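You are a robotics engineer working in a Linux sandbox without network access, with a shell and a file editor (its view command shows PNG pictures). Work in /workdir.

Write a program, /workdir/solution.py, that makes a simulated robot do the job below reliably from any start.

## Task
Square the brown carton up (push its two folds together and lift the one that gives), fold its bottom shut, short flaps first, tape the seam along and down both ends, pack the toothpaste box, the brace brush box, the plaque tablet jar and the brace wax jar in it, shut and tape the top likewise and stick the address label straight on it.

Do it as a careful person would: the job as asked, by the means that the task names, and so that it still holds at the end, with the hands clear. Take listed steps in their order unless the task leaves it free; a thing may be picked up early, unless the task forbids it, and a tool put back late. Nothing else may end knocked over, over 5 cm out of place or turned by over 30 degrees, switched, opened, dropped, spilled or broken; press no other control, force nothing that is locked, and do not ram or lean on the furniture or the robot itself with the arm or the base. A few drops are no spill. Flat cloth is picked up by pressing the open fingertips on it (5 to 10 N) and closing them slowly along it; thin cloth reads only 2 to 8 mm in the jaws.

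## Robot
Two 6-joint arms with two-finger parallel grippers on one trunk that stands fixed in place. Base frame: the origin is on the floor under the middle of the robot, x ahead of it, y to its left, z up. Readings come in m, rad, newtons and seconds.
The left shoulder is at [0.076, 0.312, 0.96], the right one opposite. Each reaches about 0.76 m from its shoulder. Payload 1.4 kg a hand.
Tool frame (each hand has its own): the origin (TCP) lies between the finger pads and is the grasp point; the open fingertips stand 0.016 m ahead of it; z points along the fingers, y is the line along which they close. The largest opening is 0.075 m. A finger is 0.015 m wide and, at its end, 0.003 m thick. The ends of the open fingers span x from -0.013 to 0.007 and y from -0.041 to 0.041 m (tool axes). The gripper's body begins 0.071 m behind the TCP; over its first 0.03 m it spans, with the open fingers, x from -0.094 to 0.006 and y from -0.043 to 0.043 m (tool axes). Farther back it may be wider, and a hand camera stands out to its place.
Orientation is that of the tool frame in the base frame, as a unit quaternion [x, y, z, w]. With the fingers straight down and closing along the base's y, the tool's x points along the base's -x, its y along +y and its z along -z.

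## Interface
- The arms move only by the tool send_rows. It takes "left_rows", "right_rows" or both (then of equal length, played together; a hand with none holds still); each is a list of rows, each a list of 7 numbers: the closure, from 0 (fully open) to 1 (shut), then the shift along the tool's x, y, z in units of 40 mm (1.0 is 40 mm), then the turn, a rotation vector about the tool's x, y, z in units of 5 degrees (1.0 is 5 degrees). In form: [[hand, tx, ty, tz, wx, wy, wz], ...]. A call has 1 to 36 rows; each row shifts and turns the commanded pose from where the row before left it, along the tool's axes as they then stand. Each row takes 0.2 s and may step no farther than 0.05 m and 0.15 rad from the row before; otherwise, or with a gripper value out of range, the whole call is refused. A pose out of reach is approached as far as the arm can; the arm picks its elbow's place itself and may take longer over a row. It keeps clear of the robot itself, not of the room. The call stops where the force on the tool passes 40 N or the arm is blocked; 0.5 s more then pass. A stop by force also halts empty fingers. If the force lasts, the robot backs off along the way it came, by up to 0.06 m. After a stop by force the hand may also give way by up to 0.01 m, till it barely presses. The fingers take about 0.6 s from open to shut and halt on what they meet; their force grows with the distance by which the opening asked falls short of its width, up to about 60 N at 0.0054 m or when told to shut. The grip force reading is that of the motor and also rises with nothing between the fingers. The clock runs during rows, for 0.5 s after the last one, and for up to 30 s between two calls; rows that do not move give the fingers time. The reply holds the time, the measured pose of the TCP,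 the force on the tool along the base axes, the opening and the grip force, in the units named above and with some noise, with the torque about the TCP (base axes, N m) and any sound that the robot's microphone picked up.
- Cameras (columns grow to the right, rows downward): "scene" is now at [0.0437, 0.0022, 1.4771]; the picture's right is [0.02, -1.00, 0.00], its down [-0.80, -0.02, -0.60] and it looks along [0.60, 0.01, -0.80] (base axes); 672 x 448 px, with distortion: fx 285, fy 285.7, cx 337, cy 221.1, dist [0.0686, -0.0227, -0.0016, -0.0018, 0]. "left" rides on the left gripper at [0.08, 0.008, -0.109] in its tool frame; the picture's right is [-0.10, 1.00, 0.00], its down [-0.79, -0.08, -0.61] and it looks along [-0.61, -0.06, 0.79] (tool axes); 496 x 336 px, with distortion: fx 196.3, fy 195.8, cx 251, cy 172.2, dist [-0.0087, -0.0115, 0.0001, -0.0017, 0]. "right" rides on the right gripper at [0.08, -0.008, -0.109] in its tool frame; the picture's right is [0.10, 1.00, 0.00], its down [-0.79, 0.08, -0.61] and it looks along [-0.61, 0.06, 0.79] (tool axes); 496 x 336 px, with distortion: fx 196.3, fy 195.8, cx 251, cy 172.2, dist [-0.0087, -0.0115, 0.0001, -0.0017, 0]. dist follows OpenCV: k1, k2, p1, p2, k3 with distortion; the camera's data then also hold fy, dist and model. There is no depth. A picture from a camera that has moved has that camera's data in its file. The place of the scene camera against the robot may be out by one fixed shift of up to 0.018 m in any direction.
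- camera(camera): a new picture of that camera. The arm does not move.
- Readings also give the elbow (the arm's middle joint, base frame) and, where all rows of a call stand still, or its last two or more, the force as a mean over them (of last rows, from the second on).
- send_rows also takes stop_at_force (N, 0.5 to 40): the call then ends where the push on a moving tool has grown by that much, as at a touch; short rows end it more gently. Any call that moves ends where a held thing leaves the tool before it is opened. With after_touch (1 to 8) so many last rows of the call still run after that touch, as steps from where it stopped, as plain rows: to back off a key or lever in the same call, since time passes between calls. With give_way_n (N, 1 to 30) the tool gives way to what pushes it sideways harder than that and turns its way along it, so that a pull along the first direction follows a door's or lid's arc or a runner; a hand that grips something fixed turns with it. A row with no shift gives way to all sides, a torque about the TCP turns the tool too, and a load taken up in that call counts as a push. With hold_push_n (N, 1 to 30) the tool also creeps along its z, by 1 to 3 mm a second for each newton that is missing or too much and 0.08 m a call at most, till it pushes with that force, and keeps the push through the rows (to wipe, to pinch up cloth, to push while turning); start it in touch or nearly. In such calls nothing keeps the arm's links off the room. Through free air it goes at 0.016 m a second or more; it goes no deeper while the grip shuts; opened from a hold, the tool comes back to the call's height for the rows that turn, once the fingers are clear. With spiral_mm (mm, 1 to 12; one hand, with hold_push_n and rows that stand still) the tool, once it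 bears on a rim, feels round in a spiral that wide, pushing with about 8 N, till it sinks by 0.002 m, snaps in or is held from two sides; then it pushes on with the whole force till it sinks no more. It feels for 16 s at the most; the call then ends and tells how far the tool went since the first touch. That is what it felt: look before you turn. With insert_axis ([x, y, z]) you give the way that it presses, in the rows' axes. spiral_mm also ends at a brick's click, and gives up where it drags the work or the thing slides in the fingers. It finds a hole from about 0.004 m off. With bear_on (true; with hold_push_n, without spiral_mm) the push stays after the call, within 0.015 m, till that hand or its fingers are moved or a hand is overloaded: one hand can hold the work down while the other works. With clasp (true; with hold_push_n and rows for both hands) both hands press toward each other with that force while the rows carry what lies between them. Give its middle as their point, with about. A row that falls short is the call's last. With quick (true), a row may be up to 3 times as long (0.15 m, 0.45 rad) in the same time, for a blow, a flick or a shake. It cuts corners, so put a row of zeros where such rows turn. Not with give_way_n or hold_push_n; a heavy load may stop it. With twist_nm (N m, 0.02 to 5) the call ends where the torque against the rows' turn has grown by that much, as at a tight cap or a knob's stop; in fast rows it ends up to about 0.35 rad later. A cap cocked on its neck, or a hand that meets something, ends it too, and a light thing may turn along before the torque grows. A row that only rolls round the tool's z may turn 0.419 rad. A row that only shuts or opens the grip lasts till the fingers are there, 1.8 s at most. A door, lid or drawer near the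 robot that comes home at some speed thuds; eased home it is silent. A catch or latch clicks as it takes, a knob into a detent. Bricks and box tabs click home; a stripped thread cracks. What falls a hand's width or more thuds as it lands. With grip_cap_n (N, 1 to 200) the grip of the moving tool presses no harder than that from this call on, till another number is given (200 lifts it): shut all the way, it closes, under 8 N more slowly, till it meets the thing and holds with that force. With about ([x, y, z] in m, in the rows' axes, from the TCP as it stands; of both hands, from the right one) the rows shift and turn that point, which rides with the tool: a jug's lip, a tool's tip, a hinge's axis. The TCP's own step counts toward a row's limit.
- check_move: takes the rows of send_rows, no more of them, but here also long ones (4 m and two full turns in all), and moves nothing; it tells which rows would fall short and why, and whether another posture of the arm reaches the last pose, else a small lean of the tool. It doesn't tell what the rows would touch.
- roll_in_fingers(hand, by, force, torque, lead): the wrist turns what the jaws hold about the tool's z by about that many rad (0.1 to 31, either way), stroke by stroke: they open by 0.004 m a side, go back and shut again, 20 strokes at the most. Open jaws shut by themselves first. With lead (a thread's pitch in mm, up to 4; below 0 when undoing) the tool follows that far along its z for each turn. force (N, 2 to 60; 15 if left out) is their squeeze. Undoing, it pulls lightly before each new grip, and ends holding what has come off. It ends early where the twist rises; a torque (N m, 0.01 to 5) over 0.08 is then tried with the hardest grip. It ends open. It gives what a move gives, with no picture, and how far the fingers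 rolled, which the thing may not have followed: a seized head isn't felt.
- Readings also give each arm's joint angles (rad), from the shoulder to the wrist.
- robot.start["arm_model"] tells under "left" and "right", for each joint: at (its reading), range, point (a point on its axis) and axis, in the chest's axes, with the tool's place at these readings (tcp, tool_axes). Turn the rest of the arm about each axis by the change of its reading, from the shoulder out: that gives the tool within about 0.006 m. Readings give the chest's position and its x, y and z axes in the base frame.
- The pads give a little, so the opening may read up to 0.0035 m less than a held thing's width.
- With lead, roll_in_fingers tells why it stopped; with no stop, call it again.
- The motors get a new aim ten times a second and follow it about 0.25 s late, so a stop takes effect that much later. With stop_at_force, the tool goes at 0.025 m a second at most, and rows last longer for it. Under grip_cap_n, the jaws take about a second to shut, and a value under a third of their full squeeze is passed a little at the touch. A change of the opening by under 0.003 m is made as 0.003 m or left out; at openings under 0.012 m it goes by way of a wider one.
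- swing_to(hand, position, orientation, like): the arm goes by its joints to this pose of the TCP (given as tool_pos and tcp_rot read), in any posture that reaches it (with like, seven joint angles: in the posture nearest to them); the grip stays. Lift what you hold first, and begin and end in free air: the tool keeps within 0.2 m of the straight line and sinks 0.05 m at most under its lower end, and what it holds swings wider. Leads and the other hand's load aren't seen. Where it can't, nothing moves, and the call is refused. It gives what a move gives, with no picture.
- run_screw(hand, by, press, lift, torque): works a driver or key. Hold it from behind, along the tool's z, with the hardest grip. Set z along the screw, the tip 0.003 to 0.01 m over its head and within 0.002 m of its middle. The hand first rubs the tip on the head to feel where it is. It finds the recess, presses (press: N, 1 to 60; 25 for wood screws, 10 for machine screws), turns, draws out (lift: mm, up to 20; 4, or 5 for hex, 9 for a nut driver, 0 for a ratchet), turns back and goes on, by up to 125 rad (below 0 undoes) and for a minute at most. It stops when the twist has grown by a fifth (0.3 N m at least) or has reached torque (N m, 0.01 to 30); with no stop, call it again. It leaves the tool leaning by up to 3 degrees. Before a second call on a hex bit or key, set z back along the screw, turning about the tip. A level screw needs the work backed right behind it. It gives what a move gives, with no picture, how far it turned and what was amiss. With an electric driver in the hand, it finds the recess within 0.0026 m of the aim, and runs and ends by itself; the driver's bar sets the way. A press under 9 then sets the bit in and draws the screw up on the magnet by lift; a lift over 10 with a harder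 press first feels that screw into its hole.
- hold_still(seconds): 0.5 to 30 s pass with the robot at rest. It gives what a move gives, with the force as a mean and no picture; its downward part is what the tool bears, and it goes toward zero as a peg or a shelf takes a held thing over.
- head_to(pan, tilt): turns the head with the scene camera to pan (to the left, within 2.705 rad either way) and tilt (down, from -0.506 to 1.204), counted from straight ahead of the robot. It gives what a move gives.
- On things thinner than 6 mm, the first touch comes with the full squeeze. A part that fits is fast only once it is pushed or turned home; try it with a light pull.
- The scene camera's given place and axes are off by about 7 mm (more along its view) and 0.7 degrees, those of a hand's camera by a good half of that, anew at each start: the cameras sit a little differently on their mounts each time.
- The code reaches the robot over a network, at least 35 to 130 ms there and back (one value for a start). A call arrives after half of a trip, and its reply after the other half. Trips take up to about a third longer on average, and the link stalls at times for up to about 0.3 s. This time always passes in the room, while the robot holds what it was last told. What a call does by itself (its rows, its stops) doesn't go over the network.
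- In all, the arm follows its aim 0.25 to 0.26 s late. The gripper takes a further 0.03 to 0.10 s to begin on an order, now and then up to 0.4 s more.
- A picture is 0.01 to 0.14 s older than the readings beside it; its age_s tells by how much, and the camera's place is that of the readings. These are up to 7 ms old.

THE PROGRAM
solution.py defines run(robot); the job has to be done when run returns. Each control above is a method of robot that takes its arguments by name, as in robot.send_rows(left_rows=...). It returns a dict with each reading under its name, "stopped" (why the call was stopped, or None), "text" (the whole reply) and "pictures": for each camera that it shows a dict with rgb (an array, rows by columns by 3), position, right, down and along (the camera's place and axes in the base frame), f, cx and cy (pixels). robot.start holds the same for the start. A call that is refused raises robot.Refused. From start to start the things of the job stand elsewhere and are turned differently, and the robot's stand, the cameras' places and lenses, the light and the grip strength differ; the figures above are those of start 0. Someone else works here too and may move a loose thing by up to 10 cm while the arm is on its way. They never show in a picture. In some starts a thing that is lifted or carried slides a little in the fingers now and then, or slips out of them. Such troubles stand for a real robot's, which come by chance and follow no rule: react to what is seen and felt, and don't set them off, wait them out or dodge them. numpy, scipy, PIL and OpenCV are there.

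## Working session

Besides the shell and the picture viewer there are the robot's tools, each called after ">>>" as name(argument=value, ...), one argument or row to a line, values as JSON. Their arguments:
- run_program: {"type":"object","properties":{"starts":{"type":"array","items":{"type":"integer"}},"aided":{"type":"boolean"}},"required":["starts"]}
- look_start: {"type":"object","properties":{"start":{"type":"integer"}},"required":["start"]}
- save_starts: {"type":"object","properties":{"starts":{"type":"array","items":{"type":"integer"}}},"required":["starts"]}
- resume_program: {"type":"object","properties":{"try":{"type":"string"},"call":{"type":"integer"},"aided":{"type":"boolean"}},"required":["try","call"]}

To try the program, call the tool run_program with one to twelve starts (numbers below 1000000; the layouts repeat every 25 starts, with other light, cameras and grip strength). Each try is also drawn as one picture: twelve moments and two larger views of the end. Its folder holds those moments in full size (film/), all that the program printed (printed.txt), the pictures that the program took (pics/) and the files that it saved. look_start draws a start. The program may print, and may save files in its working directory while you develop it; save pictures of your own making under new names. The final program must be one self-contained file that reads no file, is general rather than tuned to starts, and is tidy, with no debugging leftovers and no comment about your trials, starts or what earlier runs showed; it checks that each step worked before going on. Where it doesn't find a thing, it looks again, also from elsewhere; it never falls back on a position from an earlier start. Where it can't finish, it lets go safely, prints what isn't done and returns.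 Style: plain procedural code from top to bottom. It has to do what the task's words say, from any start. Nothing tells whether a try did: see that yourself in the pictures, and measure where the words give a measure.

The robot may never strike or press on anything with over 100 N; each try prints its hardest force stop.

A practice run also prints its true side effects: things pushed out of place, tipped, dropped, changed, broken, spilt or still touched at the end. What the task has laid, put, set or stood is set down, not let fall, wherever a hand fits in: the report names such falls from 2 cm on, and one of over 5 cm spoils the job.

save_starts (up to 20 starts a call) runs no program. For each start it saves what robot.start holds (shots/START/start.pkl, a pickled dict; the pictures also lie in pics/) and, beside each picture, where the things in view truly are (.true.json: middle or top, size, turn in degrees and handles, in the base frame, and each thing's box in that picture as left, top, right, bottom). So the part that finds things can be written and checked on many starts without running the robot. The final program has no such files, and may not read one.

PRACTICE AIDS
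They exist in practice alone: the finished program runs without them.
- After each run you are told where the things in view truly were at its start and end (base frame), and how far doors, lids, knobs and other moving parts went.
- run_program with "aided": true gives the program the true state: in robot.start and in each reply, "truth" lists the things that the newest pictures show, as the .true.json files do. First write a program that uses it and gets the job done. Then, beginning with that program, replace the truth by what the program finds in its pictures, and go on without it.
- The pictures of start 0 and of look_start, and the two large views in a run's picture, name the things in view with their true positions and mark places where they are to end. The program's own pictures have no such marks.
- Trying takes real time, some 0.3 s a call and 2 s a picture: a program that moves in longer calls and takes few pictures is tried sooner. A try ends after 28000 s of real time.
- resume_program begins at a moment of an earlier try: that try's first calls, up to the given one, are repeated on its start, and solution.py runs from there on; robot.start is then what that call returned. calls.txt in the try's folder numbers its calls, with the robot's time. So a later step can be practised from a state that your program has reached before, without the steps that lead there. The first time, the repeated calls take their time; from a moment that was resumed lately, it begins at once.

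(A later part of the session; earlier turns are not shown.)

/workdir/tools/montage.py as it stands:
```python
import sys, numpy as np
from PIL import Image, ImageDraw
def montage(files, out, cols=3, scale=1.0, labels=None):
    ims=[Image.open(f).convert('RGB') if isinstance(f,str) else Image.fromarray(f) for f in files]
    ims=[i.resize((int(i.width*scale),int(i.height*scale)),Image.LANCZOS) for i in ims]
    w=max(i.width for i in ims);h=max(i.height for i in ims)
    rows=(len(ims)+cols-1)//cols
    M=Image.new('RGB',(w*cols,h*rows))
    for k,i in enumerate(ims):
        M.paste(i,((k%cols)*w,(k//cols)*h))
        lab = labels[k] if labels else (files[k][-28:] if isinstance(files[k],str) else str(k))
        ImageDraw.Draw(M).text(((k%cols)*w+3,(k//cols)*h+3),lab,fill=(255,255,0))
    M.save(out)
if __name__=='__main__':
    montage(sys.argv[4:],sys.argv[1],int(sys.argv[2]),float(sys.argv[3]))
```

```bash
cd /workdir; cat dev/job.py
```

```text
def within(box, v, u, height):
    """A point given by its place over the carton's footprint and its height over the table."""
    return box.c + rz(box.yaw) @ V(v, u, height)


def relative(box, point):
    return rz(box.yaw).T @ (point - box.c)


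# ---------------------------------------------------------------- finding the carton, and calibrating on it

def sample(view, points):
    """Log colours at these points of the room."""
    uv = pixels(view, points).astype(np.float32)
    colours = cv2.remap(view.log, uv.reshape(-1, uv.shape[-2], 2), None, cv2.INTER_LINEAR)
    return colours.reshape(*uv.shape[:-1], 3)


def faces(box):
    """Points spread over the carton's panels."""
    quads, shares = carton_quads(box), np.linspace(0.08, 0.92, 4)
    return np.concatenate([quads[:, 0] + a * (quads[:, 1] - quads[:, 0]) + b * (quads[:, 3] - quads[:, 0])
                           for a in shares for b in shares])


def unevenness(view, points):
    """How far the colours at these points are from being one and the same brown."""
    colours = sample(view, points)
    warmth = colours[..., 0] - colours[..., 2]
    middle = np.median(warmth, axis=-1)
    return np.minimum(abs(warmth - middle[..., None]), 0.1).mean(-1) + (abs(middle - 0.65) > 0.35)


def likely_places(view, box, reach, turn):
    """Places around the expected one at which the carton's outline would hold the most even brown."""
    steps = np.arange(-reach, reach + 0.001, 0.012)
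    shifts = np.array([V(x, y, 0) for x in steps for y in steps])
    points, ranked = faces(box) - box.c, []
    for yaw in np.arange(-turn, turn + 1, 5):
        uneven = unevenness(view, box.c + shifts[:, None] + points @ rz(yaw).T)
        ranked.append((uneven.min(), *shifts[uneven.argmin(), :2], yaw))
    return [changed(box, np.r_[t[1:], np.zeros(5)]) for t in sorted(ranked)[:4]]


def expect(box, place=0.012, yaw=4.0, skew=2.0, flaps=3.0):
    """Follow the carton anew from this guess, with these doubts."""
    S.box = S.guess = box
    follow(np.r_[place, place, yaw, skew, np.broadcast_to(flaps, 4)])


def accept(result):
    believe(result)
    S.box = changed(S.guess, S.x[N:])


def find_carton(*guesses, reach=0.12, turn=20, **doubts):
    """With the arms out of the way, search the scene picture for the carton in any of the guessed states."""
    rest()
    view, results = look("scene"), []
    for box in [box for guess in guesses for box in [guess] + likely_places(view, guess, reach, turn)]:
        expect(box, **doubts)
        result = sight(view, shape_of(box))
        view.p, view.R = camera_pose("scene", view.picture, result.x)
        results.append((result.score - 800 * unevenness(view, faces(changed(box, result.x[N:]))), result, box))
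    _, result, box = max(results, key=lambda entry: entry[0]); say("  scene", [f"{e[0]:.0f}/{e[1].score:.0f}" for e in results], f"{result.share:.2f}")
    require(result.share > 0.4, "the carton is not to be seen as it should be")
    expect(box, **doubts)
    accept(result)
    S.view = develop("scene", view.picture)
    return S.box


def glance(side, view=None):
    """Improve what is known of the carton and of this arm from its camera. Tells whether the carton was there."""
    result = sight(view or look(side), shape_of(S.guess))
    there = result.count > 30 and result.share > 0.24
    if there:
        accept(result)
    return there


def facing(target, R, distance):
    """The pose from which a hand's camera has the target just above its fingertips."""
    return target - distance * unit(R @ V(-0.36, 0, 1)) - R @ V(0.08, 0, -0.109), R, JAWS


def correct(measure, measured, doubt):
    """A Kalman step for a direct measurement."""
    H = np.array([(measure(S.x + step) - measure(S.x)) / 1e-4 for step in 1e-4 * np.eye(len(S.x))]).T
    gain = np.linalg.solve(H @ S.P @ H.T + doubt ** 2 * np.eye(len(H)), H @ S.P).T
    believe(SimpleNamespace(x=S.x + gain @ (measured - measure(S.x)), P=S.P - gain @ H @ S.P))


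def calibrate_mount(side, views):
    """Place a hand's camera by its open fingertips, the only dark things that all its views share."""
    def expected(x):
        (offset, mount), x = S.mount[side], x[FIRST[side]:]
        corners = np.array([V(0.005, y, TIP) for y in (-0.039, 0.039)])
        return pixels(views[0], corners, (offset + x[9:12], turned(x[12:15]) @ mount)).ravel()

    light, found = np.max([view.rgb[..., 0] for view in views], axis=0).astype(np.float32), []
    for u, v in np.rint(expected(S.x)).astype(int).reshape(2, 2):
        patch = cv2.resize(light[v - 18:v + 22, u - 22:u + 22], None, fx=4, fy=4, interpolation=cv2.INTER_CUBIC)
        dark = patch < (np.percentile(patch, 4) + np.percentile(patch[:40], 30)) / 2
        labels = cv2.connectedComponents(dark.astype(np.uint8))[1]
        rows, columns = np.nonzero(labels == np.bincount(labels[-8:][dark[-8:]], minlength=2).argmax())
        top = rows < rows.min() + 5
        found += [u - 22 + (columns[top].mean() - 1.5) / 4, v - 18 + (rows.min() - 2) / 4]
    error = found - expected(S.x)
    if abs(error).max() < 17 and abs(error[1] - error[3]) < 3.5:
        correct(expected, V(*found), 0.7)


def calibrate():
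    """Find the flat carton, then learn each arm's joint offsets from three views of it."""
    box = find_carton(carton(V(0.45, 0.03), 0, 178, lying=True), reach=0.2, turn=30, skew=0.2, flaps=0.3)
    S.tint["scene"] = np.median(sample(S.view, faces(box)), axis=0)
    for side, s in MIRROR.items():
        views = []
        for azimuth, tilt, roll in ((40, 22, 0), (65, 30, 75), (45, 25, -65)):
            swing(**{side: facing(within(box, 0, -0.07, 0), lean(azimuth * s, tilt, roll * s), 0.32)}, wait=1)
            views.append(look(side))
        rest(side)
        calibrate_mount(side, views)
        require(sum(glance(side, view) for view in views) > 1, "the carton was not to be seen from the hand")
        S.tint[side] = np.median([np.median(sample(view, faces(S.box)[::2]), axis=0) for view in views], axis=0)


# ---------------------------------------------------------------- finding the other things by their colours

# Each test takes red over green, green over blue and lightness, all as logarithms and relative to the carton.
COLOURS = {
    "red": lambda a, b, light: (a > 0.42) & (b < 0.12),
    "orange": lambda a, b, light: (a > 0.1) & (a < 0.5) & (b > 0.25),
    "purple": lambda a, b, light: (a > -0.1) & (b < -0.6),
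    "green": lambda a, b, light: (a < -0.42) & (b > -0.22),
    "blue": lambda a, b, light: (a < -0.27) & (b < -0.48) & (b < 0.6 * a - 0.1),
    "dark": lambda a, b, light: (b < -0.25) & (a > -0.5) & (light < -0.25),
    "not wood": lambda a, b, light: b < -0.15,
}
CELL = 0.0015


def coloured(view, colour, points):
    c = sample(view, points) - S.tint[view.name]
    return COLOURS[colour](c[..., 0] - c[..., 1], c[..., 1] - c[..., 2], c.mean(-1)) & (c.mean(-1) > -2.5)


def patch(view, colour, height, sides, near, reach, join=0.005):
    """The patch of a colour, this high over the table and near a place, whose sides are most like those given."""
    xs, ys = (near[k] + np.arange(-reach - sides[0], reach + sides[0], CELL) for k in (0, 1))
    mask = coloured(view, colour, np.stack(np.broadcast_arrays(xs[:, None], ys, TABLE + height), -1))
    mask = mask.astype(np.uint8)
    for operation, width in ((cv2.MORPH_OPEN, 0.004), (cv2.MORPH_CLOSE, join), (cv2.MORPH_OPEN, min(sides[1] / 4, 0.018))):
        mask = cv2.morphologyEx(mask, operation, cv2.getStructuringElement(cv2.MORPH_ELLIPSE, (int(width / CELL) | 1,) * 2))
        contours = cv2.findContours(mask, cv2.RETR_EXTERNAL, cv2.CHAIN_APPROX_NONE)[0]
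        cv2.drawContours(mask, contours, -1, 1, cv2.FILLED)
    found = []
    for contour in contours:
        corners = cv2.boxPoints(cv2.minAreaRect(contour))[:, ::-1] * CELL + V(xs[0], ys[0])
        short, long = sorted(corners[[0, 2]] - corners[1], key=size)
        misfit = max(abs(size(long) - sides[0]), abs(size(short) - sides[1])) / (0.012 + 0.12 * sides[0])
        if misfit < 1 and size(corners.mean(0) - near[:2]) < reach:
            found.append(SimpleNamespace(c=on_table(corners.mean(0)), yaw=heading(long), misfit=misfit))
    return min(found, key=lambda thing: thing.misfit, default=None)


def see_gun(view, near, reach):
    """The lying gun, by the middle of its handle. Its yaw points from the handle to the roller."""
    gun = patch(view, "red", 0.029, (0.133, 0.03), near.c, reach)
    if gun:
        gun.yaw = near.yaw + wrap(gun.yaw - near.yaw, 180)
    return gun


def survey():
    """Note where the tray, the gun, the label feeder and the table's front edge are."""
    view, c = develop("scene", S.view.picture), S.box.c
    S.tray = patch(view, "not wood", 0.008, (0.282, 0.172), c + 0.24 * Y, 0.2)
    S.home = see_gun(view, SimpleNamespace(c=c - 0.33 * Y, yaw=0), 0.3)
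    S.feeder = patch(view, "dark", 0.0375, (0.16, 0.155), c - 0.48 * Y, 0.25, join=0.012)
    require(S.tray and S.home and S.feeder, "the tray, the tape gun and the label feeder are not all to be seen")
    line = on_table(S.tray.c) - np.arange(0.15, 0.3, CELL)[:, None] * X
    S.front = line[coloured(view, "not wood", line).argmax(), 0]
    S.gun = S.home
    S.spot = on_table(V(max(0.39, S.tray.c[0] - 0.1), S.tray.c[1] - 0.245))
    S.bench = carton(V(min(S.tray.c[0] + 0.045, 0.465), min(S.tray.c[1] - 0.25, 0.02)), 54, 90)


# ---------------------------------------------------------------- the tape gun

# Places in the gun's axes, from the middle of its handle: x toward the roller, y toward the roll, z up as it lies.
ROLLER, HUB, WEIGHT = V(0.233, -0.032, 0), V(0.122, 0.03, 0), V(0.112, 0.016, -0.004)
GRASPS = {"plain": (V(0.007, 0, -0.002), rot(Y, -20) @ DOWN), "reversed": (V(0.047, 0, -0.002), rot(Y, -20) @ DOWN @ rz(180))}


def lying(gun, lift=0.0):
    """The place of the roller and the axes of a gun on the table."""
    return gun.c + rz(gun.yaw) @ ROLLER + (0.029 + lift) * Z, rz(gun.yaw)


def holding(roller, G, force=(0, 0, 0), carried=1.0, grasp=None):
    """The way point at which the held gun has this roller place and these axes, and pushes with a force."""
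    offset, R = grasp or S.grasp
    loads = (4 * carried * Z, roller + G @ (WEIGHT - ROLLER)), (V(*force), roller)
    return loaded("right", roller + G @ (offset - ROLLER), G @ R, *loads)


def held_gun():
    (p, R), (offset, turn) = pose("right"), S.grasp
    return p + R @ turn.T @ (ROLLER - offset), R @ turn.T


def take_gun(way):
    """Grip the handle of the lying gun and lift it."""
    def over(lift):
        return (*holding(*lying(S.gun, lift), carried=0, grasp=GRASPS[way]), 0.055)

    for _ in range(4):
        swing(right=over(0.1), wait=1)
        gun = see_gun(look("right"), S.gun, 0.15)
        if gun and size(gun.c - S.gun.c) < 0.02:
            break
        if not gun:
            rest()
            gun = see_gun(look("scene"), S.gun, 0.4)
        require(gun, "the tape gun is not to be seen")
        S.gun = gun
    S.gun = gun
    go(right=[over(0.05), over(0)], step=0.015)
    grip("right", 0)
    require(0.017 < opening("right") < 0.026, "the tape gun's handle was missed")
    S.grasp = GRASPS[way]
    S.pivot["right"] = S.grasp[1].T @ (ROLLER - S.grasp[0])
    go(right=[holding(*lying(gun, lift)) for lift in (0.01, 0.05)], step=0.015)


def lay_gun(place):
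    roller, G = held_gun()
    if roller[2] < TABLE + 0.12:
        go(right=holding(on_table(roller, 0.125), G), step=0.03)
    go(right=[holding(*lying(place, lift)) for lift in (0.095, 0.012)], step=0.03)
    go(right=holding(*lying(place, -0.002), carried=0), step=0.005)
    S.gun, S.grasp, S.pivot["right"] = place, None, TIP * Z
    grip("right", 0.055, wait=2)
    go(right=(aim("right")[0] + 0.1 * Z, None))


def parking_place():
    """A free place where the gun lies across the arm, so that the wrist can take it in either grasp."""
    def outside(points, c, yaw, half):
        return np.linalg.norm(np.maximum(abs((points - c) @ rz(yaw))[:, :2] - half, 0), axis=1)

    discs = np.array([V(-0.065, 0, 0), V(0, 0, 0), V(0.06, 0, 0), HUB, V(0.19, -0.01, 0), ROLLER])
    radii, ranked = V(0.05, 0.04, 0.035, 0.058, 0.03, 0.02), []
    for x in np.arange(0.25, 0.59, 0.015):
        for y in np.arange(-0.52, -0.2, 0.015):
            for across in (67, 76, 85, 94, 103):
                gun = SimpleNamespace(c=on_table(V(x, y)), yaw=heading(V(x - 0.06, y + 0.3)) + across)
                points = gun.c + discs @ rz(gun.yaw).T
                gaps = np.min([outside(points, S.bench.c, 0, 0) - 0.127, outside(points, S.bench.c - 0.05 * X, 0, V(0.12, 0.105)),
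                               outside(points, S.feeder.c - 0.01 * X, 0, V(0.075, 0.064)), S.tray.c[0] + 0.19 - points[:, 0]], axis=0)
                margin = min((gaps - radii).min(), points[3, 0] - S.front - 0.05, 0.035)
                ranked.append((margin - 0.0004 * abs(across - 85) - 0.01 * size(points[3] - S.gun.c), gun))
    for _, gun in sorted(ranked, key=lambda entry: -entry[0]):
        if min(room("right", *holding(*lying(gun, lift), grasp=grasp)) for grasp in GRASPS.values() for lift in (0, 0.1)) > 5:
            return gun
    raise Trouble("there is no room to turn the tape gun")


# ---------------------------------------------------------------- squaring the carton up

def slide(points, goals, turns, force):
    """Press both shut hands on the carton at two points and slide them to two goals."""
    swing(**{s: at(s, points[s] + 0.09 * Z, turns[s], gap=0) for s in SIDES})
    go(**{s: at(s, points[s] + 0.02 * Z, turns[s]) for s in SIDES})
    go(**{s: [at(s, points[s] - 0.002 * Z, turns[s]), at(s, points[s], turns[s], -force * Z)] for s in SIDES}, step=0.005)
    lag = {s: np.zeros(3) for s in SIDES}
    for share in (0.34, 0.67, 1, 1, 1):
        wanted = goals(share)
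        go(**{s: at(s, wanted[s] + lag[s], turns[s], -force * Z) for s in SIDES}, step=0.01)
        errors = {s: (wanted[s] - tips(s)) * V(1, 1, 0) for s in SIDES}
        lag = {s: lag[s] + 0.8 * errors[s] for s in SIDES}
        if share == 1 and max(map(size, errors.values())) < 0.004:
            break
    go(**{s: at(s, tips(s), turns[s], -force / 2 * Z) for s in SIDES}, step=0.012)
    go(**{s: at(s, tips(s) + 0.06 * Z, turns[s]) for s in SIDES}, step=0.02)


def drag(box, c, yaw, spots, turns, force):
    """Slide the carton to a place and yaw by pressing on two spots of it."""
    def goals(share):
        moved = carton(box.c + share * (c - box.c), box.yaw + share * (yaw - box.yaw), box.skew)
        return {s: within(moved, *spots[s]) for s in SIDES}
    slide(goals(0), goals, turns, force)
    box.c, box.yaw = on_table(c), yaw


def make_room():
    """Bring the gun's roll and the flat carton apart, so that a hand fits at each fold."""
    behind = S.spot[0] + 0.13 - (S.gun.c + rz(S.gun.yaw) @ HUB)[0]
    if behind > 0.012:
        take_gun("plain")
        lay_gun(SimpleNamespace(c=S.gun.c + behind * X, yaw=S.gun.yaw))
    for _ in range(3):
< truncated lines 308-347 >
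...o(left=stop(7), right=[arc(26, 14), arc(32, 11), arc(45, 8)], step=0.01, turn=2.3); tr("45", mm(relative(box, tips("right"))))
    go(left=stop(4, 14), right=[arc(58, 6, 0, 23), arc(70, 5, 0, 27), arc(80, 4.5, 0, 31), arc(90, 4.5, 0, 31), arc(95, 4, 3, 31)],
       step=0.012, turn=2.3); tr("95", mm(relative(box, tips("right"))))
    go(left=[at("left", within(box, x, 0.135, 0.04), RL), at("left", within(box, x, 0.25, 0.12), RL),
             at("left", within(box, x, 0.33, 0.2), G @ lean(-90, 10, -90))], step=0.03)
    go(right=[arc(105, 0, 5, 31, 1)] + [arc(angle, 0, 3, 31) for angle in (115, 125, 133, 139)], step=0.012); tr("139", mm(relative(box, tips("right"))))
    go(right=[arc(angle, 0, 1, 31) for angle in (130, 120, 110, 100)] + [at("right", within(box, x, -0.085, 0.19), G @ lean(90, 35, 90))],
       step=0.015)
    box = find_carton(carton(box.c, box.yaw, 98, lying=True), skew=5)
    require(box.skew < 106, "the carton did not stay square")


def pinching(slant, pitch):
    """Jaws that close across a level flap from the front left, then pitched down toward the far side."""
    return rot(Y, pitch) @ lean(-slant, 90, 90)


def stand_up(lower):
    """Pinch the uppermost near flap of the lying carton and swing the carton onto its far end."""
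    box, yaw = S.box, 10
    G, spot = rz(box.yaw), V(-0.095, 0.01, 0)
    roof, R = carton_quads(box)[0].mean(0), rz(box.yaw) @ pinching(47, 30)
    middle, goal = roof - 0.0718 * Z, on_table(S.spot + 0.03 * X)
    foot = HINGE[0] + (BOARD if lower else FLAP[0])

    def swung(share, clear=0.012, over=0):
        c, B = middle + share * (goal - middle), rz(box.yaw + share * (yaw - box.yaw))
        c[2] = TABLE + foot * sin(90 * share) + 0.0735 * cos(90 * share) + clear
        return at("left", c + B @ rot(Y, 90 * share) @ (spot + 0.0718 * Z), B @ pinching(47, max(30, 90 * share + over)))

    swing(left=at("left", roof + G @ (spot + V(-0.05, 0.02, 0.06)), R, gap=0.056), wait=1)
    require(glance("left") and size(S.box.c - box.c) < 0.012, "the carton has moved")
    go(left=[at("left", roof + G @ (spot + shift), R) for shift in (V(-0.04, 0.015, -0.008), V(0, 0, -0.008))], step=0.015)
    go(left=at("left", roof + G @ (spot + V(0.004, 0, 0.012)), R, gap=0.015), step=0.005)
    grip("left", 0, cap=20); tr("pinched", opening("left"))
    go(left=[swung(share) for share in (0.1, 0.2, 0.33, 0.5)] + [swung(share, 0.02, 8) for share in (0.65, 0.8, 1)], step=0.015, turn=5.7); tr("hang")
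    go(left=swung(1, -0.002), step=0.005, turn=2.3); tr("down")
    grip("left", 0.05)
    p, R = aim("left")
    go(left=(p - 0.07 * R[:, 2], R), step=0.02)
    find_carton(carton(goal, yaw, box.skew, lower=lower), reach=0.06, skew=3)


def inspect():
    """Look at the standing carton from both hands."""
    for side, s in MIRROR.items():
        swing(**{side: facing(within(S.box, 0, 0, 0.12), lean(50 * s, 25), 0.33)}, wait=1)
        require(glance(side), "the carton has moved")


# ---------------------------------------------------------------- folding the flaps

FAR, LEFT, NEAR, RIGHT = range(4)


def crease(box, flap):
    """The middle of a flap's crease, on the inner face, and the directions out of the carton and along the crease."""
    a, b = carton_quads(box)[3 * flap + 1, :2]
    out = np.cross(unit(b - a), Z)
    return (a + b) / 2 - out * BOARD / 2, out, unit(b - a)


def leading(R, normal, gap):
    """From between the fingertips to the edge that touches a surface with this normal: a pad's, if the jaws are open."""
    facing = np.clip(5 * normal @ R, -1, 1)
    return R @ V(-0.0015 - 0.0065 * facing[0], facing[1] * (gap / 2 if gap else -0.003), 0)


def on_flap(side, flap, R, angle, reach, push=0.0, clear=0.0, inward=0.0, lift=0.0, gap=0.0):
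    """Fingertips on a flap's outer face, this far from the crease, pushing across it and level inward.

    Short flaps are pushed a little toward the long diagonal, which squares a skewed carton instead of collapsing it.
    """
    c, out, along = crease(S.box, flap)
    c = c + flap % 2 * 0.0012 * (S.box.skew - 90) * along
    normal, radial = out * cos(angle) + Z * sin(angle), Z * cos(angle) - out * sin(angle)
    point = c + reach * radial + (BOARD + clear) * normal - leading(R, normal, gap) + lift * Z
    line = unit((S.box.c - c) * V(1, 1, 0))
    return at(side, point, R, (push * cos(angle) + inward) * line - push * sin(angle) * Z, gap)


def felt_angle(side, flap, near):
    """The angle of the flap that this hand's tips lie on."""
    c, out, _ = crease(S.box, flap)
    d = tips(side) + leading(pose(side)[1], out * cos(near) + Z * sin(near), S.gap[side]) - c
    d = V(d[2], -d @ out)
    return wrap(heading(d) - 80) + 80 + np.degrees(np.arcsin(min(BOARD / size(d), 1)))


def toward(flap, tilt, roll=0):
    """A hand that leans in over a flap from outside."""
    return lean(S.box.yaw + 90 * flap + 180, tilt, roll)


def break_crease(side, flap, R, gap, push, brace):
    """Bend a fresh crease, pushing harder as long as it resists. brace(force) is the other hand's way point."""
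    other, angle, most = SIDES[side == "left"], 0, push + 6
    go(**{side: on_flap(side, flap, R, 0, 0.057, gap=gap), other: brace(0)}, step=0.005)
    for _ in range(10):
        force = push * np.interp(angle, [20, 50], [1, 0.65])
        go(**{side: on_flap(side, flap, R, angle + 12, 0.057, force, gap=gap), other: brace(force * cos(angle + 12))}, step=0.005)
        before, angle = angle, felt_angle(side, flap, angle); tr(f"bend {flap} {force:.1f} {angle:.0f}", mm(relative(S.box, tips(side))), mm(relative(S.box, tips(other))))
        if angle > 58:
            return
        if angle < before + 7:
            push = min(push + 1.5, most)
    raise Trouble("a flap does not fold")


def fold_short_flaps():
    """Break one crease after the other with the pads of open jaws, then overbend both flaps so that they rest level."""
    flaps, G = {"left": LEFT, "right": RIGHT}, rz(S.box.yaw)
    turns = {s: G @ rot(Y, -25) @ G.T @ toward(flaps[s], 12, 90 * MIRROR[s]) for s in SIDES}

    def astride(side, angle, reach, **how):
        return on_flap(side, flaps[side], turns[side], angle, reach, gap=0.055, **how)

    def way(side, angle, **how):
        tilt = np.interp(angle, [55, 90, 115, 135, 150, 168], [50, 40, 35, 28, 21, 15])
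        return on_flap(side, flaps[side], toward(flaps[side], tilt), angle, 0.048, **how)

    swing(**{s: astride(s, 0, 0.057, clear=0.02, lift=0.05) for s in SIDES})
    go(right=astride("right", 0, 0.057, clear=0.018), left=astride("left", 0, 0.026, clear=0.018), step=0.02)
    break_crease("right", RIGHT, turns["right"], 0.055, 6, lambda force: astride("left", 0, 0.026, inward=force))
    go(right=[astride("right", 50, 0.055), astride("right", 35, 0.05, clear=0.004), astride("right", 35, 0.024, clear=0.006)],
       left=[astride("left", 0, 0.026), astride("left", 0, 0.035, clear=0.01), astride("left", 0, 0.057, clear=0.01)], step=0.01)
    break_crease("left", LEFT, turns["left"], 0.055, 6, lambda force: astride("right", 35, 0.024, inward=force))
    go(left=[astride("left", 45, 0.055), astride("left", 30, 0.057, clear=0.01), astride("left", 30, 0.057, clear=0.01, lift=0.05)],
       right=[astride("right", 35, 0.024), astride("right", 30, 0.04, clear=0.01), astride("right", 30, 0.057, clear=0.01, lift=0.05)], step=0.012); tr("broken")
    S.box.skew = np.clip(S.box.skew, 86, 94)
    swing(**{s: way(s, 30, clear=0.02, lift=0.05) for s in SIDES})
    go(**{s: way(s, 30, clear=0.015) for s in SIDES}, step=0.02)
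    go(**{s: [way(s, 35)] + [way(s, angle, push=3) for angle in (55, 70, 85, 100, 120)] for s in SIDES}, step=0.006); tr("120", [round(felt_angle(s, flaps[s], 120)) for s in SIDES])
    go(**{s: [way(s, 135, push=4), way(s, 150, push=5), way(s, 168, push=6)] for s in SIDES}, step=0.004); tr("168", [round(felt_angle(s, flaps[s], 160)) for s in SIDES])
    go(**{s: [way(s, angle) for angle in (155, 140, 120, 100, 80)] + [way(s, 70, clear=0.015, lift=0.07)] for s in SIDES}, step=0.01)
    box = S.box
    box = find_carton(carton(box.c, box.yaw, box.skew, (0, 87, 0, 87), box.lower), reach=0.04, flaps=(3, 8, 3, 8))
    require(min(box.upper[[LEFT, RIGHT]]) > 76, "the short flaps do not stay down")


def turn_carton(c, yaw):
    """Carry the standing carton to a place and yaw by its near flap."""
    box = S.box

    def way(share, lift=0.0, gap=None):
        moved = changed(box, np.r_[share * (c - box.c)[:2], share * (yaw - box.yaw), np.zeros(5)])
        middle, out, along = crease(moved, NEAR)
        return at("left", middle + out * BOARD / 2 - 0.01 * along + (0.042 + lift) * Z, rz(moved.yaw) @ pinching(45, 90), gap=gap)

    swing(left=way(0, 0.07, 0.05), wait=1)
    require(glance("left") and size(S.box.c - box.c) < 0.012, "the carton has moved")
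    go(left=way(0), step=0.015)
    grip("left", 0.015)
    grip("left", 0, cap=25)
    go(left=[way(share, 0.003) for share in (0.25, 0.5, 0.75, 1)], step=0.012, turn=4)
    go(left=way(1, -0.001), step=0.005)
    grip("left", 0.045, wait=3)
    go(left=way(1, 0.07), step=0.02)
    find_carton(carton(c, yaw, box.skew, box.upper, box.lower), reach=0.04)


def along_seam(tilt):
    """The left hand leaning in over the carton's left end, with its jaws across the seam."""
    return lean(S.box.yaw - 90, tilt)


def fold_long_flaps():
    """Fold the near flap; hold it, the short flaps and the carton down in open jaws; fold the far flap."""
    RL, RR, cradle = along_seam(30), toward(NEAR, 50, -90), toward(NEAR, 35, -90)

    def far(angle, reach, **how):
        return on_flap("left", FAR, RL, angle, reach, gap=0.04, **how)

    def near(angle, reach, **how):
        return on_flap("right", NEAR, RR, angle, reach, **how)

    def hold(lift=0.0, away=0.0, down=0.0, inward=0.0):
        c, out, _ = crease(S.box, NEAR)
        point = c + (0.003 + away - 0.025 * cos(35)) * out + (0.004 + lift - 0.025 * sin(35)) * Z
        return at("right", point, cradle, -inward * out - down * Z, gap=0.05)

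    swing(left=far(0, 0.057, clear=0.018, lift=0.05), right=near(0, 0.057, clear=0.03, lift=0.04))
    go(left=far(0, 0.026, clear=0.018), right=near(0, 0.057, clear=0.018), step=0.02)
    break_crease("right", NEAR, RR, 0, 8, lambda force: far(0, 0.026, inward=force))
    go(right=[near(80, 0.05, push=5), near(90, 0.045, push=8)], left=[far(0, 0.026), far(0, 0.035, clear=0.01)], step=0.005); tr("near down")
    go(right=[near(70, 0.045, clear=0.005), hold(0.05, 0.015)], left=far(0, 0.057, clear=0.01), step=0.01, wait=2)
    go(right=[hold(0.02, 0.012, 3), hold(0.003, 0.008, 10), hold(down=14)], step=0.005); tr("cradle", mm(relative(S.box, tips("right"))))
    break_crease("left", FAR, RL, 0.04, 8, lambda force: hold(down=14, inward=0.8 * force))
    go(left=[far(75, 0.05, push=5), far(90, 0.045, push=9)], right=hold(down=12), step=0.005); tr("far down", round(felt_angle("left", FAR, 90)))
    go(left=[far(70, 0.04, clear=0.005), far(50, 0.05, clear=0.01), far(50, 0.05, clear=0.02, lift=0.05)],
       right=[hold(0.01, 0.005, 5), hold(0.04, 0.015), hold(0.09, 0.03)], step=0.01)
    box = S.box
    box = find_carton(carton(box.c, box.yaw, box.skew, (50, 88, 50, 88), box.lower), reach=0.04, flaps=(10, 3, 10, 3))
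    require(min(box.upper[[FAR, NEAR]]) > 35, "the long flaps do not stay folded")


# ---------------------------------------------------------------- taping

END = LENGTH / 2 + BOARD + 0.012


def on_top(v, u, height=0.0):
    """A point over the shut long flaps."""
    return within(S.box, v, u, crease(S.box, FAR)[0][2] - TABLE + BOARD + height)


def rolling(u, height, pitch, along=0.0, down=0.0, v=0.0):
    """The upright gun with its roller's axle at this place by the seam and its handle pitched forward."""
    G = rz(S.box.yaw)
    axes = G @ rot(X, -pitch) @ np.array([[0, 0, -1], [0, -1, 0], [-1, 0, 0]])
    return holding(on_top(v, u, height), axes, G @ V(0, along, -down))


def tape():
    """One strip up the right end, along the seam and down the left end, while the left hand holds the carton."""
    def straddle(height, down=0.0):
        return at("left", on_top(0, 0.065, height), along_seam(35), -down * Z, 0.07)

    def hold(height, down=0.0, v=0.05):
        return at("left", on_top(v, 0.02, height), lean(-82, 60, -30), -down * Z, 0)

    def where(): return mm(relative(S.box, held_gun()[0] - on_top(0, 0) + S.box.c)), S.heard[-30:]
    if S.gun is S.home or abs(S.gun.yaw) < 30:
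        take_gun("plain")
        lay_gun(parking_place()); say("park", mm(S.gun.c), round(S.gun.yaw))
    take_gun("reversed")
    park, (roller, G) = S.gun, held_gun()
    go(right=[holding(on_table(roller, 0.125), G), rolling(-0.16, 0, 0, v=-0.1), rolling(-END - 0.02, -0.055, -8)], step=0.03)
    swing(left=straddle(0.1), wait=1)
    require(glance("left"), "the carton has moved")
    go(left=straddle(0.04), step=0.015)
    go(left=[straddle(0.025, 2), straddle(0.012, 8), straddle(0, 16)], step=0.005); tr("straddle", mm(relative(S.box, tips("left") - on_top(0, 0) + S.box.c)))
    S.heard = ""
    go(right=[rolling(-END + 0.003, -0.055, -8), rolling(-END, -0.055, -8, 5)], step=0.004); tr("press", *where())
    go(right=rolling(-END, -0.004, -8, 4.5, -1), step=0.005); tr("up", *where())
    go(right=[rolling(-END, 0.004, -6, 1), rolling(-END + 0.003, 0.02, -3), rolling(-0.092, 0.02, 0)], step=0.005); tr("hop", *where())
    go(right=[rolling(-0.092, 0.01, 0), rolling(-0.092, 0.012, 0, 0, 6)], step=0.004); tr("land", *where())
    go(right=rolling(-0.015, 0.012, 0, 0.5, 6), step=0.006); tr("mid", *where())
    go(left=[straddle(0.004, 8), straddle(0.008), straddle(0.05)], step=0.008)
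    go(left=[at("left", on_top(0.08, 0.1, 0.06), along_seam(45), gap=0), hold(0.05, v=0.12)])
    go(right=[rolling(0.03, 0.012, 15, 0, 6), rolling(0.08, 0.012, 45, 0, 5)], step=0.006, turn=3); tr("late", *where())
    go(left=[hold(0.03), hold(0.01)], step=0.015)
    go(left=[hold(0), hold(0, 14)], step=0.005); tr("hold", mm(relative(S.box, tips("left") - on_top(0, 0) + S.box.c)))
    go(right=[rolling(0.097, 0.012, 52, 0, 5), rolling(0.104, 0.012, 52, 0, 1), rolling(END, 0.004, 52), rolling(END, -0.003, 52, -1)], step=0.004); tr("edge", *where())
    go(right=[rolling(END, -0.004, 52, -4), rolling(END, -0.06, 52, -4, 0.5)], step=0.004); tr("down", *where())
    for pitch in (42, 32, 22):
        go(right=rolling(END + 0.0004 * (45 - pitch), -0.06, pitch, -3), step=0.004, turn=2); tr("cut", pitch, *where())
        if "snap" in S.heard:
            break
    go(right=[rolling(END + 0.015, -0.06, pitch), rolling(END + 0.035, -0.04, 35), rolling(END + 0.03, 0.06, 30)], step=0.01); tr("off", *where())
    go(left=[hold(0.003, 6), hold(0.008), hold(0.05, v=0.08)], step=0.008)
    rest("left")
    go(right=[rolling(0, 0.08, 10), rolling(-0.16, 0.05, 0, v=-0.1)], step=0.03)
    lay_gun(park)
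    box = S.box
    find_carton(carton(box.c, box.yaw, box.skew, (90, 90, 90, 90), box.lower), reach=0.04, flaps=(5, 1, 5, 1))
```

```bash
cd /workdir; sed -n 300,352p dev/job.py; cat dev/dbg.py; cat dev/e1.py; cat dev/o.py; cat tools/mk2.py
```

```text
def make_room():
    """Bring the gun's roll and the flat carton apart, so that a hand fits at each fold."""
    behind = S.spot[0] + 0.13 - (S.gun.c + rz(S.gun.yaw) @ HUB)[0]
    if behind > 0.012:
        take_gun("plain")
        lay_gun(SimpleNamespace(c=S.gun.c + behind * X, yaw=S.gun.yaw))
    for _ in range(3):
        box = find_carton(S.box, skew=0.2, flaps=0.3)
        if size(box.c - S.spot) < 0.012 and abs(box.yaw) < 4:
            return
        drag(box, S.spot, 0, {"left": (0, 0.04, 0.01), "right": (0, -0.17, 0.012)},
             {"left": lean(-45, 15), "right": lean(20, 15)}, 4)


def square_up():
    """The left hand stops the left fold. The right one pushes the right fold toward it, lifts it and overbends it."""
    box = S.box
    G, x = rz(box.yaw), -0.035
    RL, RR = G @ lean(-90, 26, -90), G @ lean(90, 19.5, 90)

    def stop(push, down=18):
        return at("left", within(box, x, 0.111, 0.002), RL, G @ V(0, -push, -down))

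    def arc(angle, push, down=0, tilt=19.5, along=0):
        risen = V(0, WIDTH * (1 - cos(angle)), WIDTH * sin(angle) - 0.005)
        force = push * unit(V(0, WIDTH + LENGTH, 0) - risen) + V(0, along, -down)
        return at("right", within(box, *(start + risen)), G @ lean(90, tilt, 90), G @ force)

    def risen():
        return relative(box, tips("right"))[2] - start[2]

    swing(left=at("left", within(box, x, 0.114, 0.07), RL, gap=0), right=at("right", within(box, x, -0.266, 0.08), RR, gap=0.015))
    go(left=at("left", within(box, x, 0.112, 0.018), RL), right=at("right", within(box, x, -0.266, 0.018), RR), step=0.02)
    go(left=at("left", within(box, x, 0.111, 0.002), RL, 4 * RL[:, 2]),
       right=at("right", within(box, x, -0.266, 0.002), RR, 3 * RR[:, 2]), step=0.005)
    go(left=stop(0), step=0.005)
    height = relative(box, tips("right"))[2]; tr("table", mm(relative(box, tips("left"))), mm(relative(box, tips("right"))))
    go(right=at("right", within(box, x, -0.238, height - 0.002), RR, G @ V(0, 3, -3)), step=0.005)
    start = V(x, relative(box, tips("left"))[1] - 0.353, height)
    go(left=stop(4), right=arc(2, 7, 2), step=0.005)
    start[1] = relative(box, tips("right"))[1]; tr("2", mm(relative(box, tips("left"))), mm(relative(box, tips("right"))))
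    go(left=stop(5), right=arc(8, 7), step=0.005)
    go(left=stop(12), right=arc(10, 18), step=0.01, turn=2.3); tr("10", mm(relative(box, tips("right"))))
    require(relative(box, tips("right"))[1] < start[1] + 0.025, "the finger slipped off the carton's fold")
    go(right=arc(20, 17), step=0.006, turn=2.3); tr("20", mm(relative(box, tips("right"))))
    require(relative(box, tips("right"))[1] < start[1] + 0.035, "the finger slipped off the carton's fold")
    go(left=stop(7), right=[arc(26, 14), arc(32, 11), arc(45, 8)], step=0.01, turn=2.3); tr("45", mm(relative(box, tips("right"))))
    go(left=stop(4, 14), right=[arc(58, 6, 0, 23), arc(70, 5, 0, 27), arc(80, 4.5, 0, 31), arc(90, 4.5, 0, 31), arc(95, 4, 3, 31)],
       step=0.012, turn=2.3); tr("95", mm(relative(box, tips("right"))))
    go(left=[at("left", within(box, x, 0.135, 0.04), RL), at("left", within(box, x, 0.25, 0.12), RL),
             at("left", within(box, x, 0.33, 0.2), G @ lean(-90, 10, -90))], step=0.03)
    go(right=[arc(105, 0, 5, 31, 1)] + [arc(angle, 0, 3, 31) for angle in (115, 125, 133, 139)], step=0.012); tr("139", mm(relative(box, tips("right"))))

# ================================================================ development harness
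import pickle, base64, zlib, time, copy
np.set_printoptions(precision=3, suppress=True, linewidth=200)
SNAP = {}; TRUTH = {}; PICS = []; MASKS = []
def snapshot():
    d = {k: v for k, v in vars(S).items() if k not in ("robot", "view", "seen")}
    d["reply"] = {k: v for k, v in S.reply.items() if k.startswith(("left", "right", "text"))}
    return pickle.dumps(d)
class Counted:
    def __init__(s, r): s._r = r; s.Refused = r.Refused; s.start = r.start
    def __getattr__(s, k):
        f = getattr(s._r, k)
        def g(**kw):
            SNAP[S.n] = snapshot(); S.n += 1
            r = f(**kw)
            if r.get("truth"):
                S.seen = r["truth"]
                for t in r["truth"]: TRUTH[t["name"]] = t
            if k == "camera":
                P = dict(r["pictures"][kw["camera"]]); P["rgb"] = cv2.imencode(".png", P["rgb"])[1]
                PICS.append(dict(n=S.n, name=kw["camera"], P=P, truth=r.get("truth"), S=SNAP[S.n - 1]))
            if k == "send_rows" and (r["stopped"] or "out of reach" in r["text"]):
                print(f"[{S.n}] STOP", " / ".join(l for l in r["text"].split("\n") if not l.startswith(("left_", "right_", "chest", "head", "t:")))[:400])
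            return r
        return g
def mm(v): return np.rint(1000 * np.asarray(v)).astype(int)
def force(side): return V(*S.reply[side + "_contact_force"])
def say(*a): print(f"[{S.n}]", *a)
def flaps():
    tr = {t["name"][13:]: t for t in getattr(S, "seen", []) if t["name"].startswith("brown carton")}
    out = " ".join(f"{''.join(w[0] for w in k.split()).upper()}={t['now']:.0f}" for k, t in sorted(tr.items()) if "now" in t and abs(t["now"]) >= 1.5 and k not in ("back wall", "right wall") and not ("bottom" in k and t["now"] > 89.4 and getattr(S, "round", 0) == 1))
    if "" in tr: out += f" |{mm(tr['']['centre'])} {tr['']['yaw']:.0f} {tr['']['tilt']}"
    return out
def tr(*a):
    if "truth" not in S.robot.start: return say(*a)
    S.robot.camera(camera="scene"); say(*a, np.rint(force("left")).astype(int), np.rint(force("right")).astype(int), flaps())
def mark(name):
    b = S.box; seen = {t["name"][13:]: t for t in getattr(S, "seen", []) if t["name"].startswith("brown carton")}
    q = carton_quads(b); walls = q[::3].mean(1)
    e = [min((walls - t["centre"] for t in [t]).__next__(), key=size) for k, t in seen.items() if k in ("", "back wall", "left wall", "right wall")]
    say("MARK", name, mm(b.c[:2]), f"yaw {b.yaw:.1f} skew {b.skew:.1f}", np.rint(b.upper).astype(int), "err", mm(np.median(e, 0)) if e else "", flaps())
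_sight = sight
def sight(view, shape, brown=True):
    r = _sight(view, shape, brown)
    if view.name != "scene": say(f"  sight {view.name} {r.score:.0f}/{r.share:.2f}/{r.count}", mm(r.z[:3]), np.round(r.z[3:6], 1), mm(r.z[6:8] - S.x[N:N + 2]))
    return r
def run(robot):
    if BLOB:
        for k, v in pickle.loads(zlib.decompress(base64.b64decode(BLOB))).items(): setattr(S, k, v)
        S.reply = getattr(S, "reply", robot.start)
    else: begin(robot)
    S.n = getattr(S, "n", 0); S.robot = Counted(robot)
    try: main()
    except Exception as e:
        import traceback; print("FAILED", repr(e), [f"{f.name}:{f.lineno}" for f in traceback.extract_tb(e.__traceback__)][1:])
    finally:
        SNAP[S.n] = snapshot(); pickle.dump(SNAP, open("snap.pkl", "wb")); pickle.dump(PICS, open("pics.pkl", "wb"))
def peek(side):
    """true minus calibrated reading of the tips, by the hand camera"""
    v = look(side); b = S.box; prior = np.diag(np.r_[[0.006] * 3, [2] * 3, [1e-4] * 2, 0.01, 2, [25] * 4] ** 2)
    t = {k["name"][13:]: k for k in S.seen if k["name"].startswith("brown carton")}
    r = fit(v, shape_of(b), np.zeros(14), prior); d = r.z[:3] + np.cross(np.radians(r.z[3:6]), tips(side) - v.p)
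    say("  peek", side, f"{r.share:.2f}/{r.count}", mm(rz(b.yaw).T @ d), np.round(r.z[3:6], 1), np.rint(r.z[9:]))
def main():
    S.n = 88; grip("left", 0.055); S.bench = carton(V(min(S.tray.c[0] + 0.045, 0.465), min(S.tray.c[1] - 0.25, 0.02)), 54, 90)
    fold_short_flaps(); mark("short")
    turn_carton(S.bench.c, S.bench.yaw); mark("turned")
    fold_long_flaps(); mark("long")
    tape(); mark("taped")
"""offline: core + job + helpers"""
import sys,os,glob,pickle,time
sys.path[:0]=['/workdir/dev','/workdir/tools']
BLOB=None
exec(open('/workdir/dev/core.py').read()+(open('/workdir/dev/job.py').read() if os.path.exists('/workdir/dev/job.py') else '')+open('/workdir/dev/dbg.py').read())
from montage import montage
loud=sight; sight=_sight
S.x=np.zeros(N); S.P=np.diag(DOUBT**2); S.n=0
def rundir(n,st=None): return sorted(glob.glob(f'/workdir/runs/{int(n):03d}_'+('*' if st is None else f'start{st}')))[0]
def pics(n,st=None):
    D=pickle.load(open(rundir(n,st)+'/pics.pkl','rb'))
    for d in D: d['P']['rgb']=cv2.imdecode(d['P']['rgb'],1); d['T']={t['name']:t for t in d['truth'] or []}
    return D
def state(d):
    for k,v in pickle.loads(d['S']).items(): setattr(S,k,v)
def draw(view,shape,z,im=None,col=(0,255,255),zoom=2):
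    im=cv2.resize(view.rgb,None,fx=zoom,fy=zoom,interpolation=cv2.INTER_CUBIC) if im is None else im
    place,_=outline(view,shape,z,8/zoom)
    for u in place(z): cv2.circle(im,tuple(np.rint(((u+0.5)*zoom-0.5)*16).astype(int)),14,col,-1,cv2.LINE_AA,4)
    return im
def refit(d,zoom=1,crop=None):
    state(d); v=develop(d['name'],d['P']); r=sight(v,shape_of(S.guess)); im=cv2.resize(v.rgb,None,fx=zoom,fy=zoom,interpolation=cv2.INTER_CUBIC)
    place,normal=outline(v,shape_of(S.guess),r.z,6 if d['name']!='scene' else 3.5); uv=place(r.z); e,dark=edge_strength(v,uv,normal,6,True)
    m=2.5*1.5*gaussian_filter1d(e,1.5,1,mode='constant')[:,12]
    for u,a,k in zip(uv,m,dark[:,12]): cv2.circle(im,tuple(np.rint(((u+0.5)*zoom-0.5)*16).astype(int)),16,(0,0,255) if k else (0,255,0) if a>0.12 else (255,255,0) if a>0.05 else (255,0,0),-1,cv2.LINE_AA,4)
    print(d['n'],d['name'],f'{r.score:.0f}/{r.share:.2f}/{r.count}',mm(r.z[:3]),np.round(r.z[3:6],1),np.round(r.z[6:]*[1e3,1e3,1,1,1,1,1,1],1))
    return im if crop is None else im[crop[1]*zoom:crop[3]*zoom,crop[0]*zoom:crop[2]*zoom]
import sys,glob,base64,zlib,os,pickle,re
# mk2.py exp.py [run call [start]]
os.chdir('/workdir')
src=open('dev/core.py').read()+(open('dev/job.py').read() if os.path.exists('dev/job.py') else '')
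src=src.replace('\ndef run(robot):','\ndef final_run(robot):')
blob=None
if len(sys.argv)>2:
    d=sorted(glob.glob(f'runs/{int(sys.argv[2]):03d}_'+(f'start{sys.argv[4]}' if len(sys.argv)>4 else '*')))[0]
    blob=base64.b64encode(zlib.compress(pickle.load(open(d+'/snap.pkl','rb'))[int(sys.argv[3])])); print('resume',d,sys.argv[3])
src+='BLOB = %r\n'%blob+open('dev/dbg.py').read()+open(sys.argv[1]).read()
compile(src,'s','exec'); open('solution.py','w').write(src)
```

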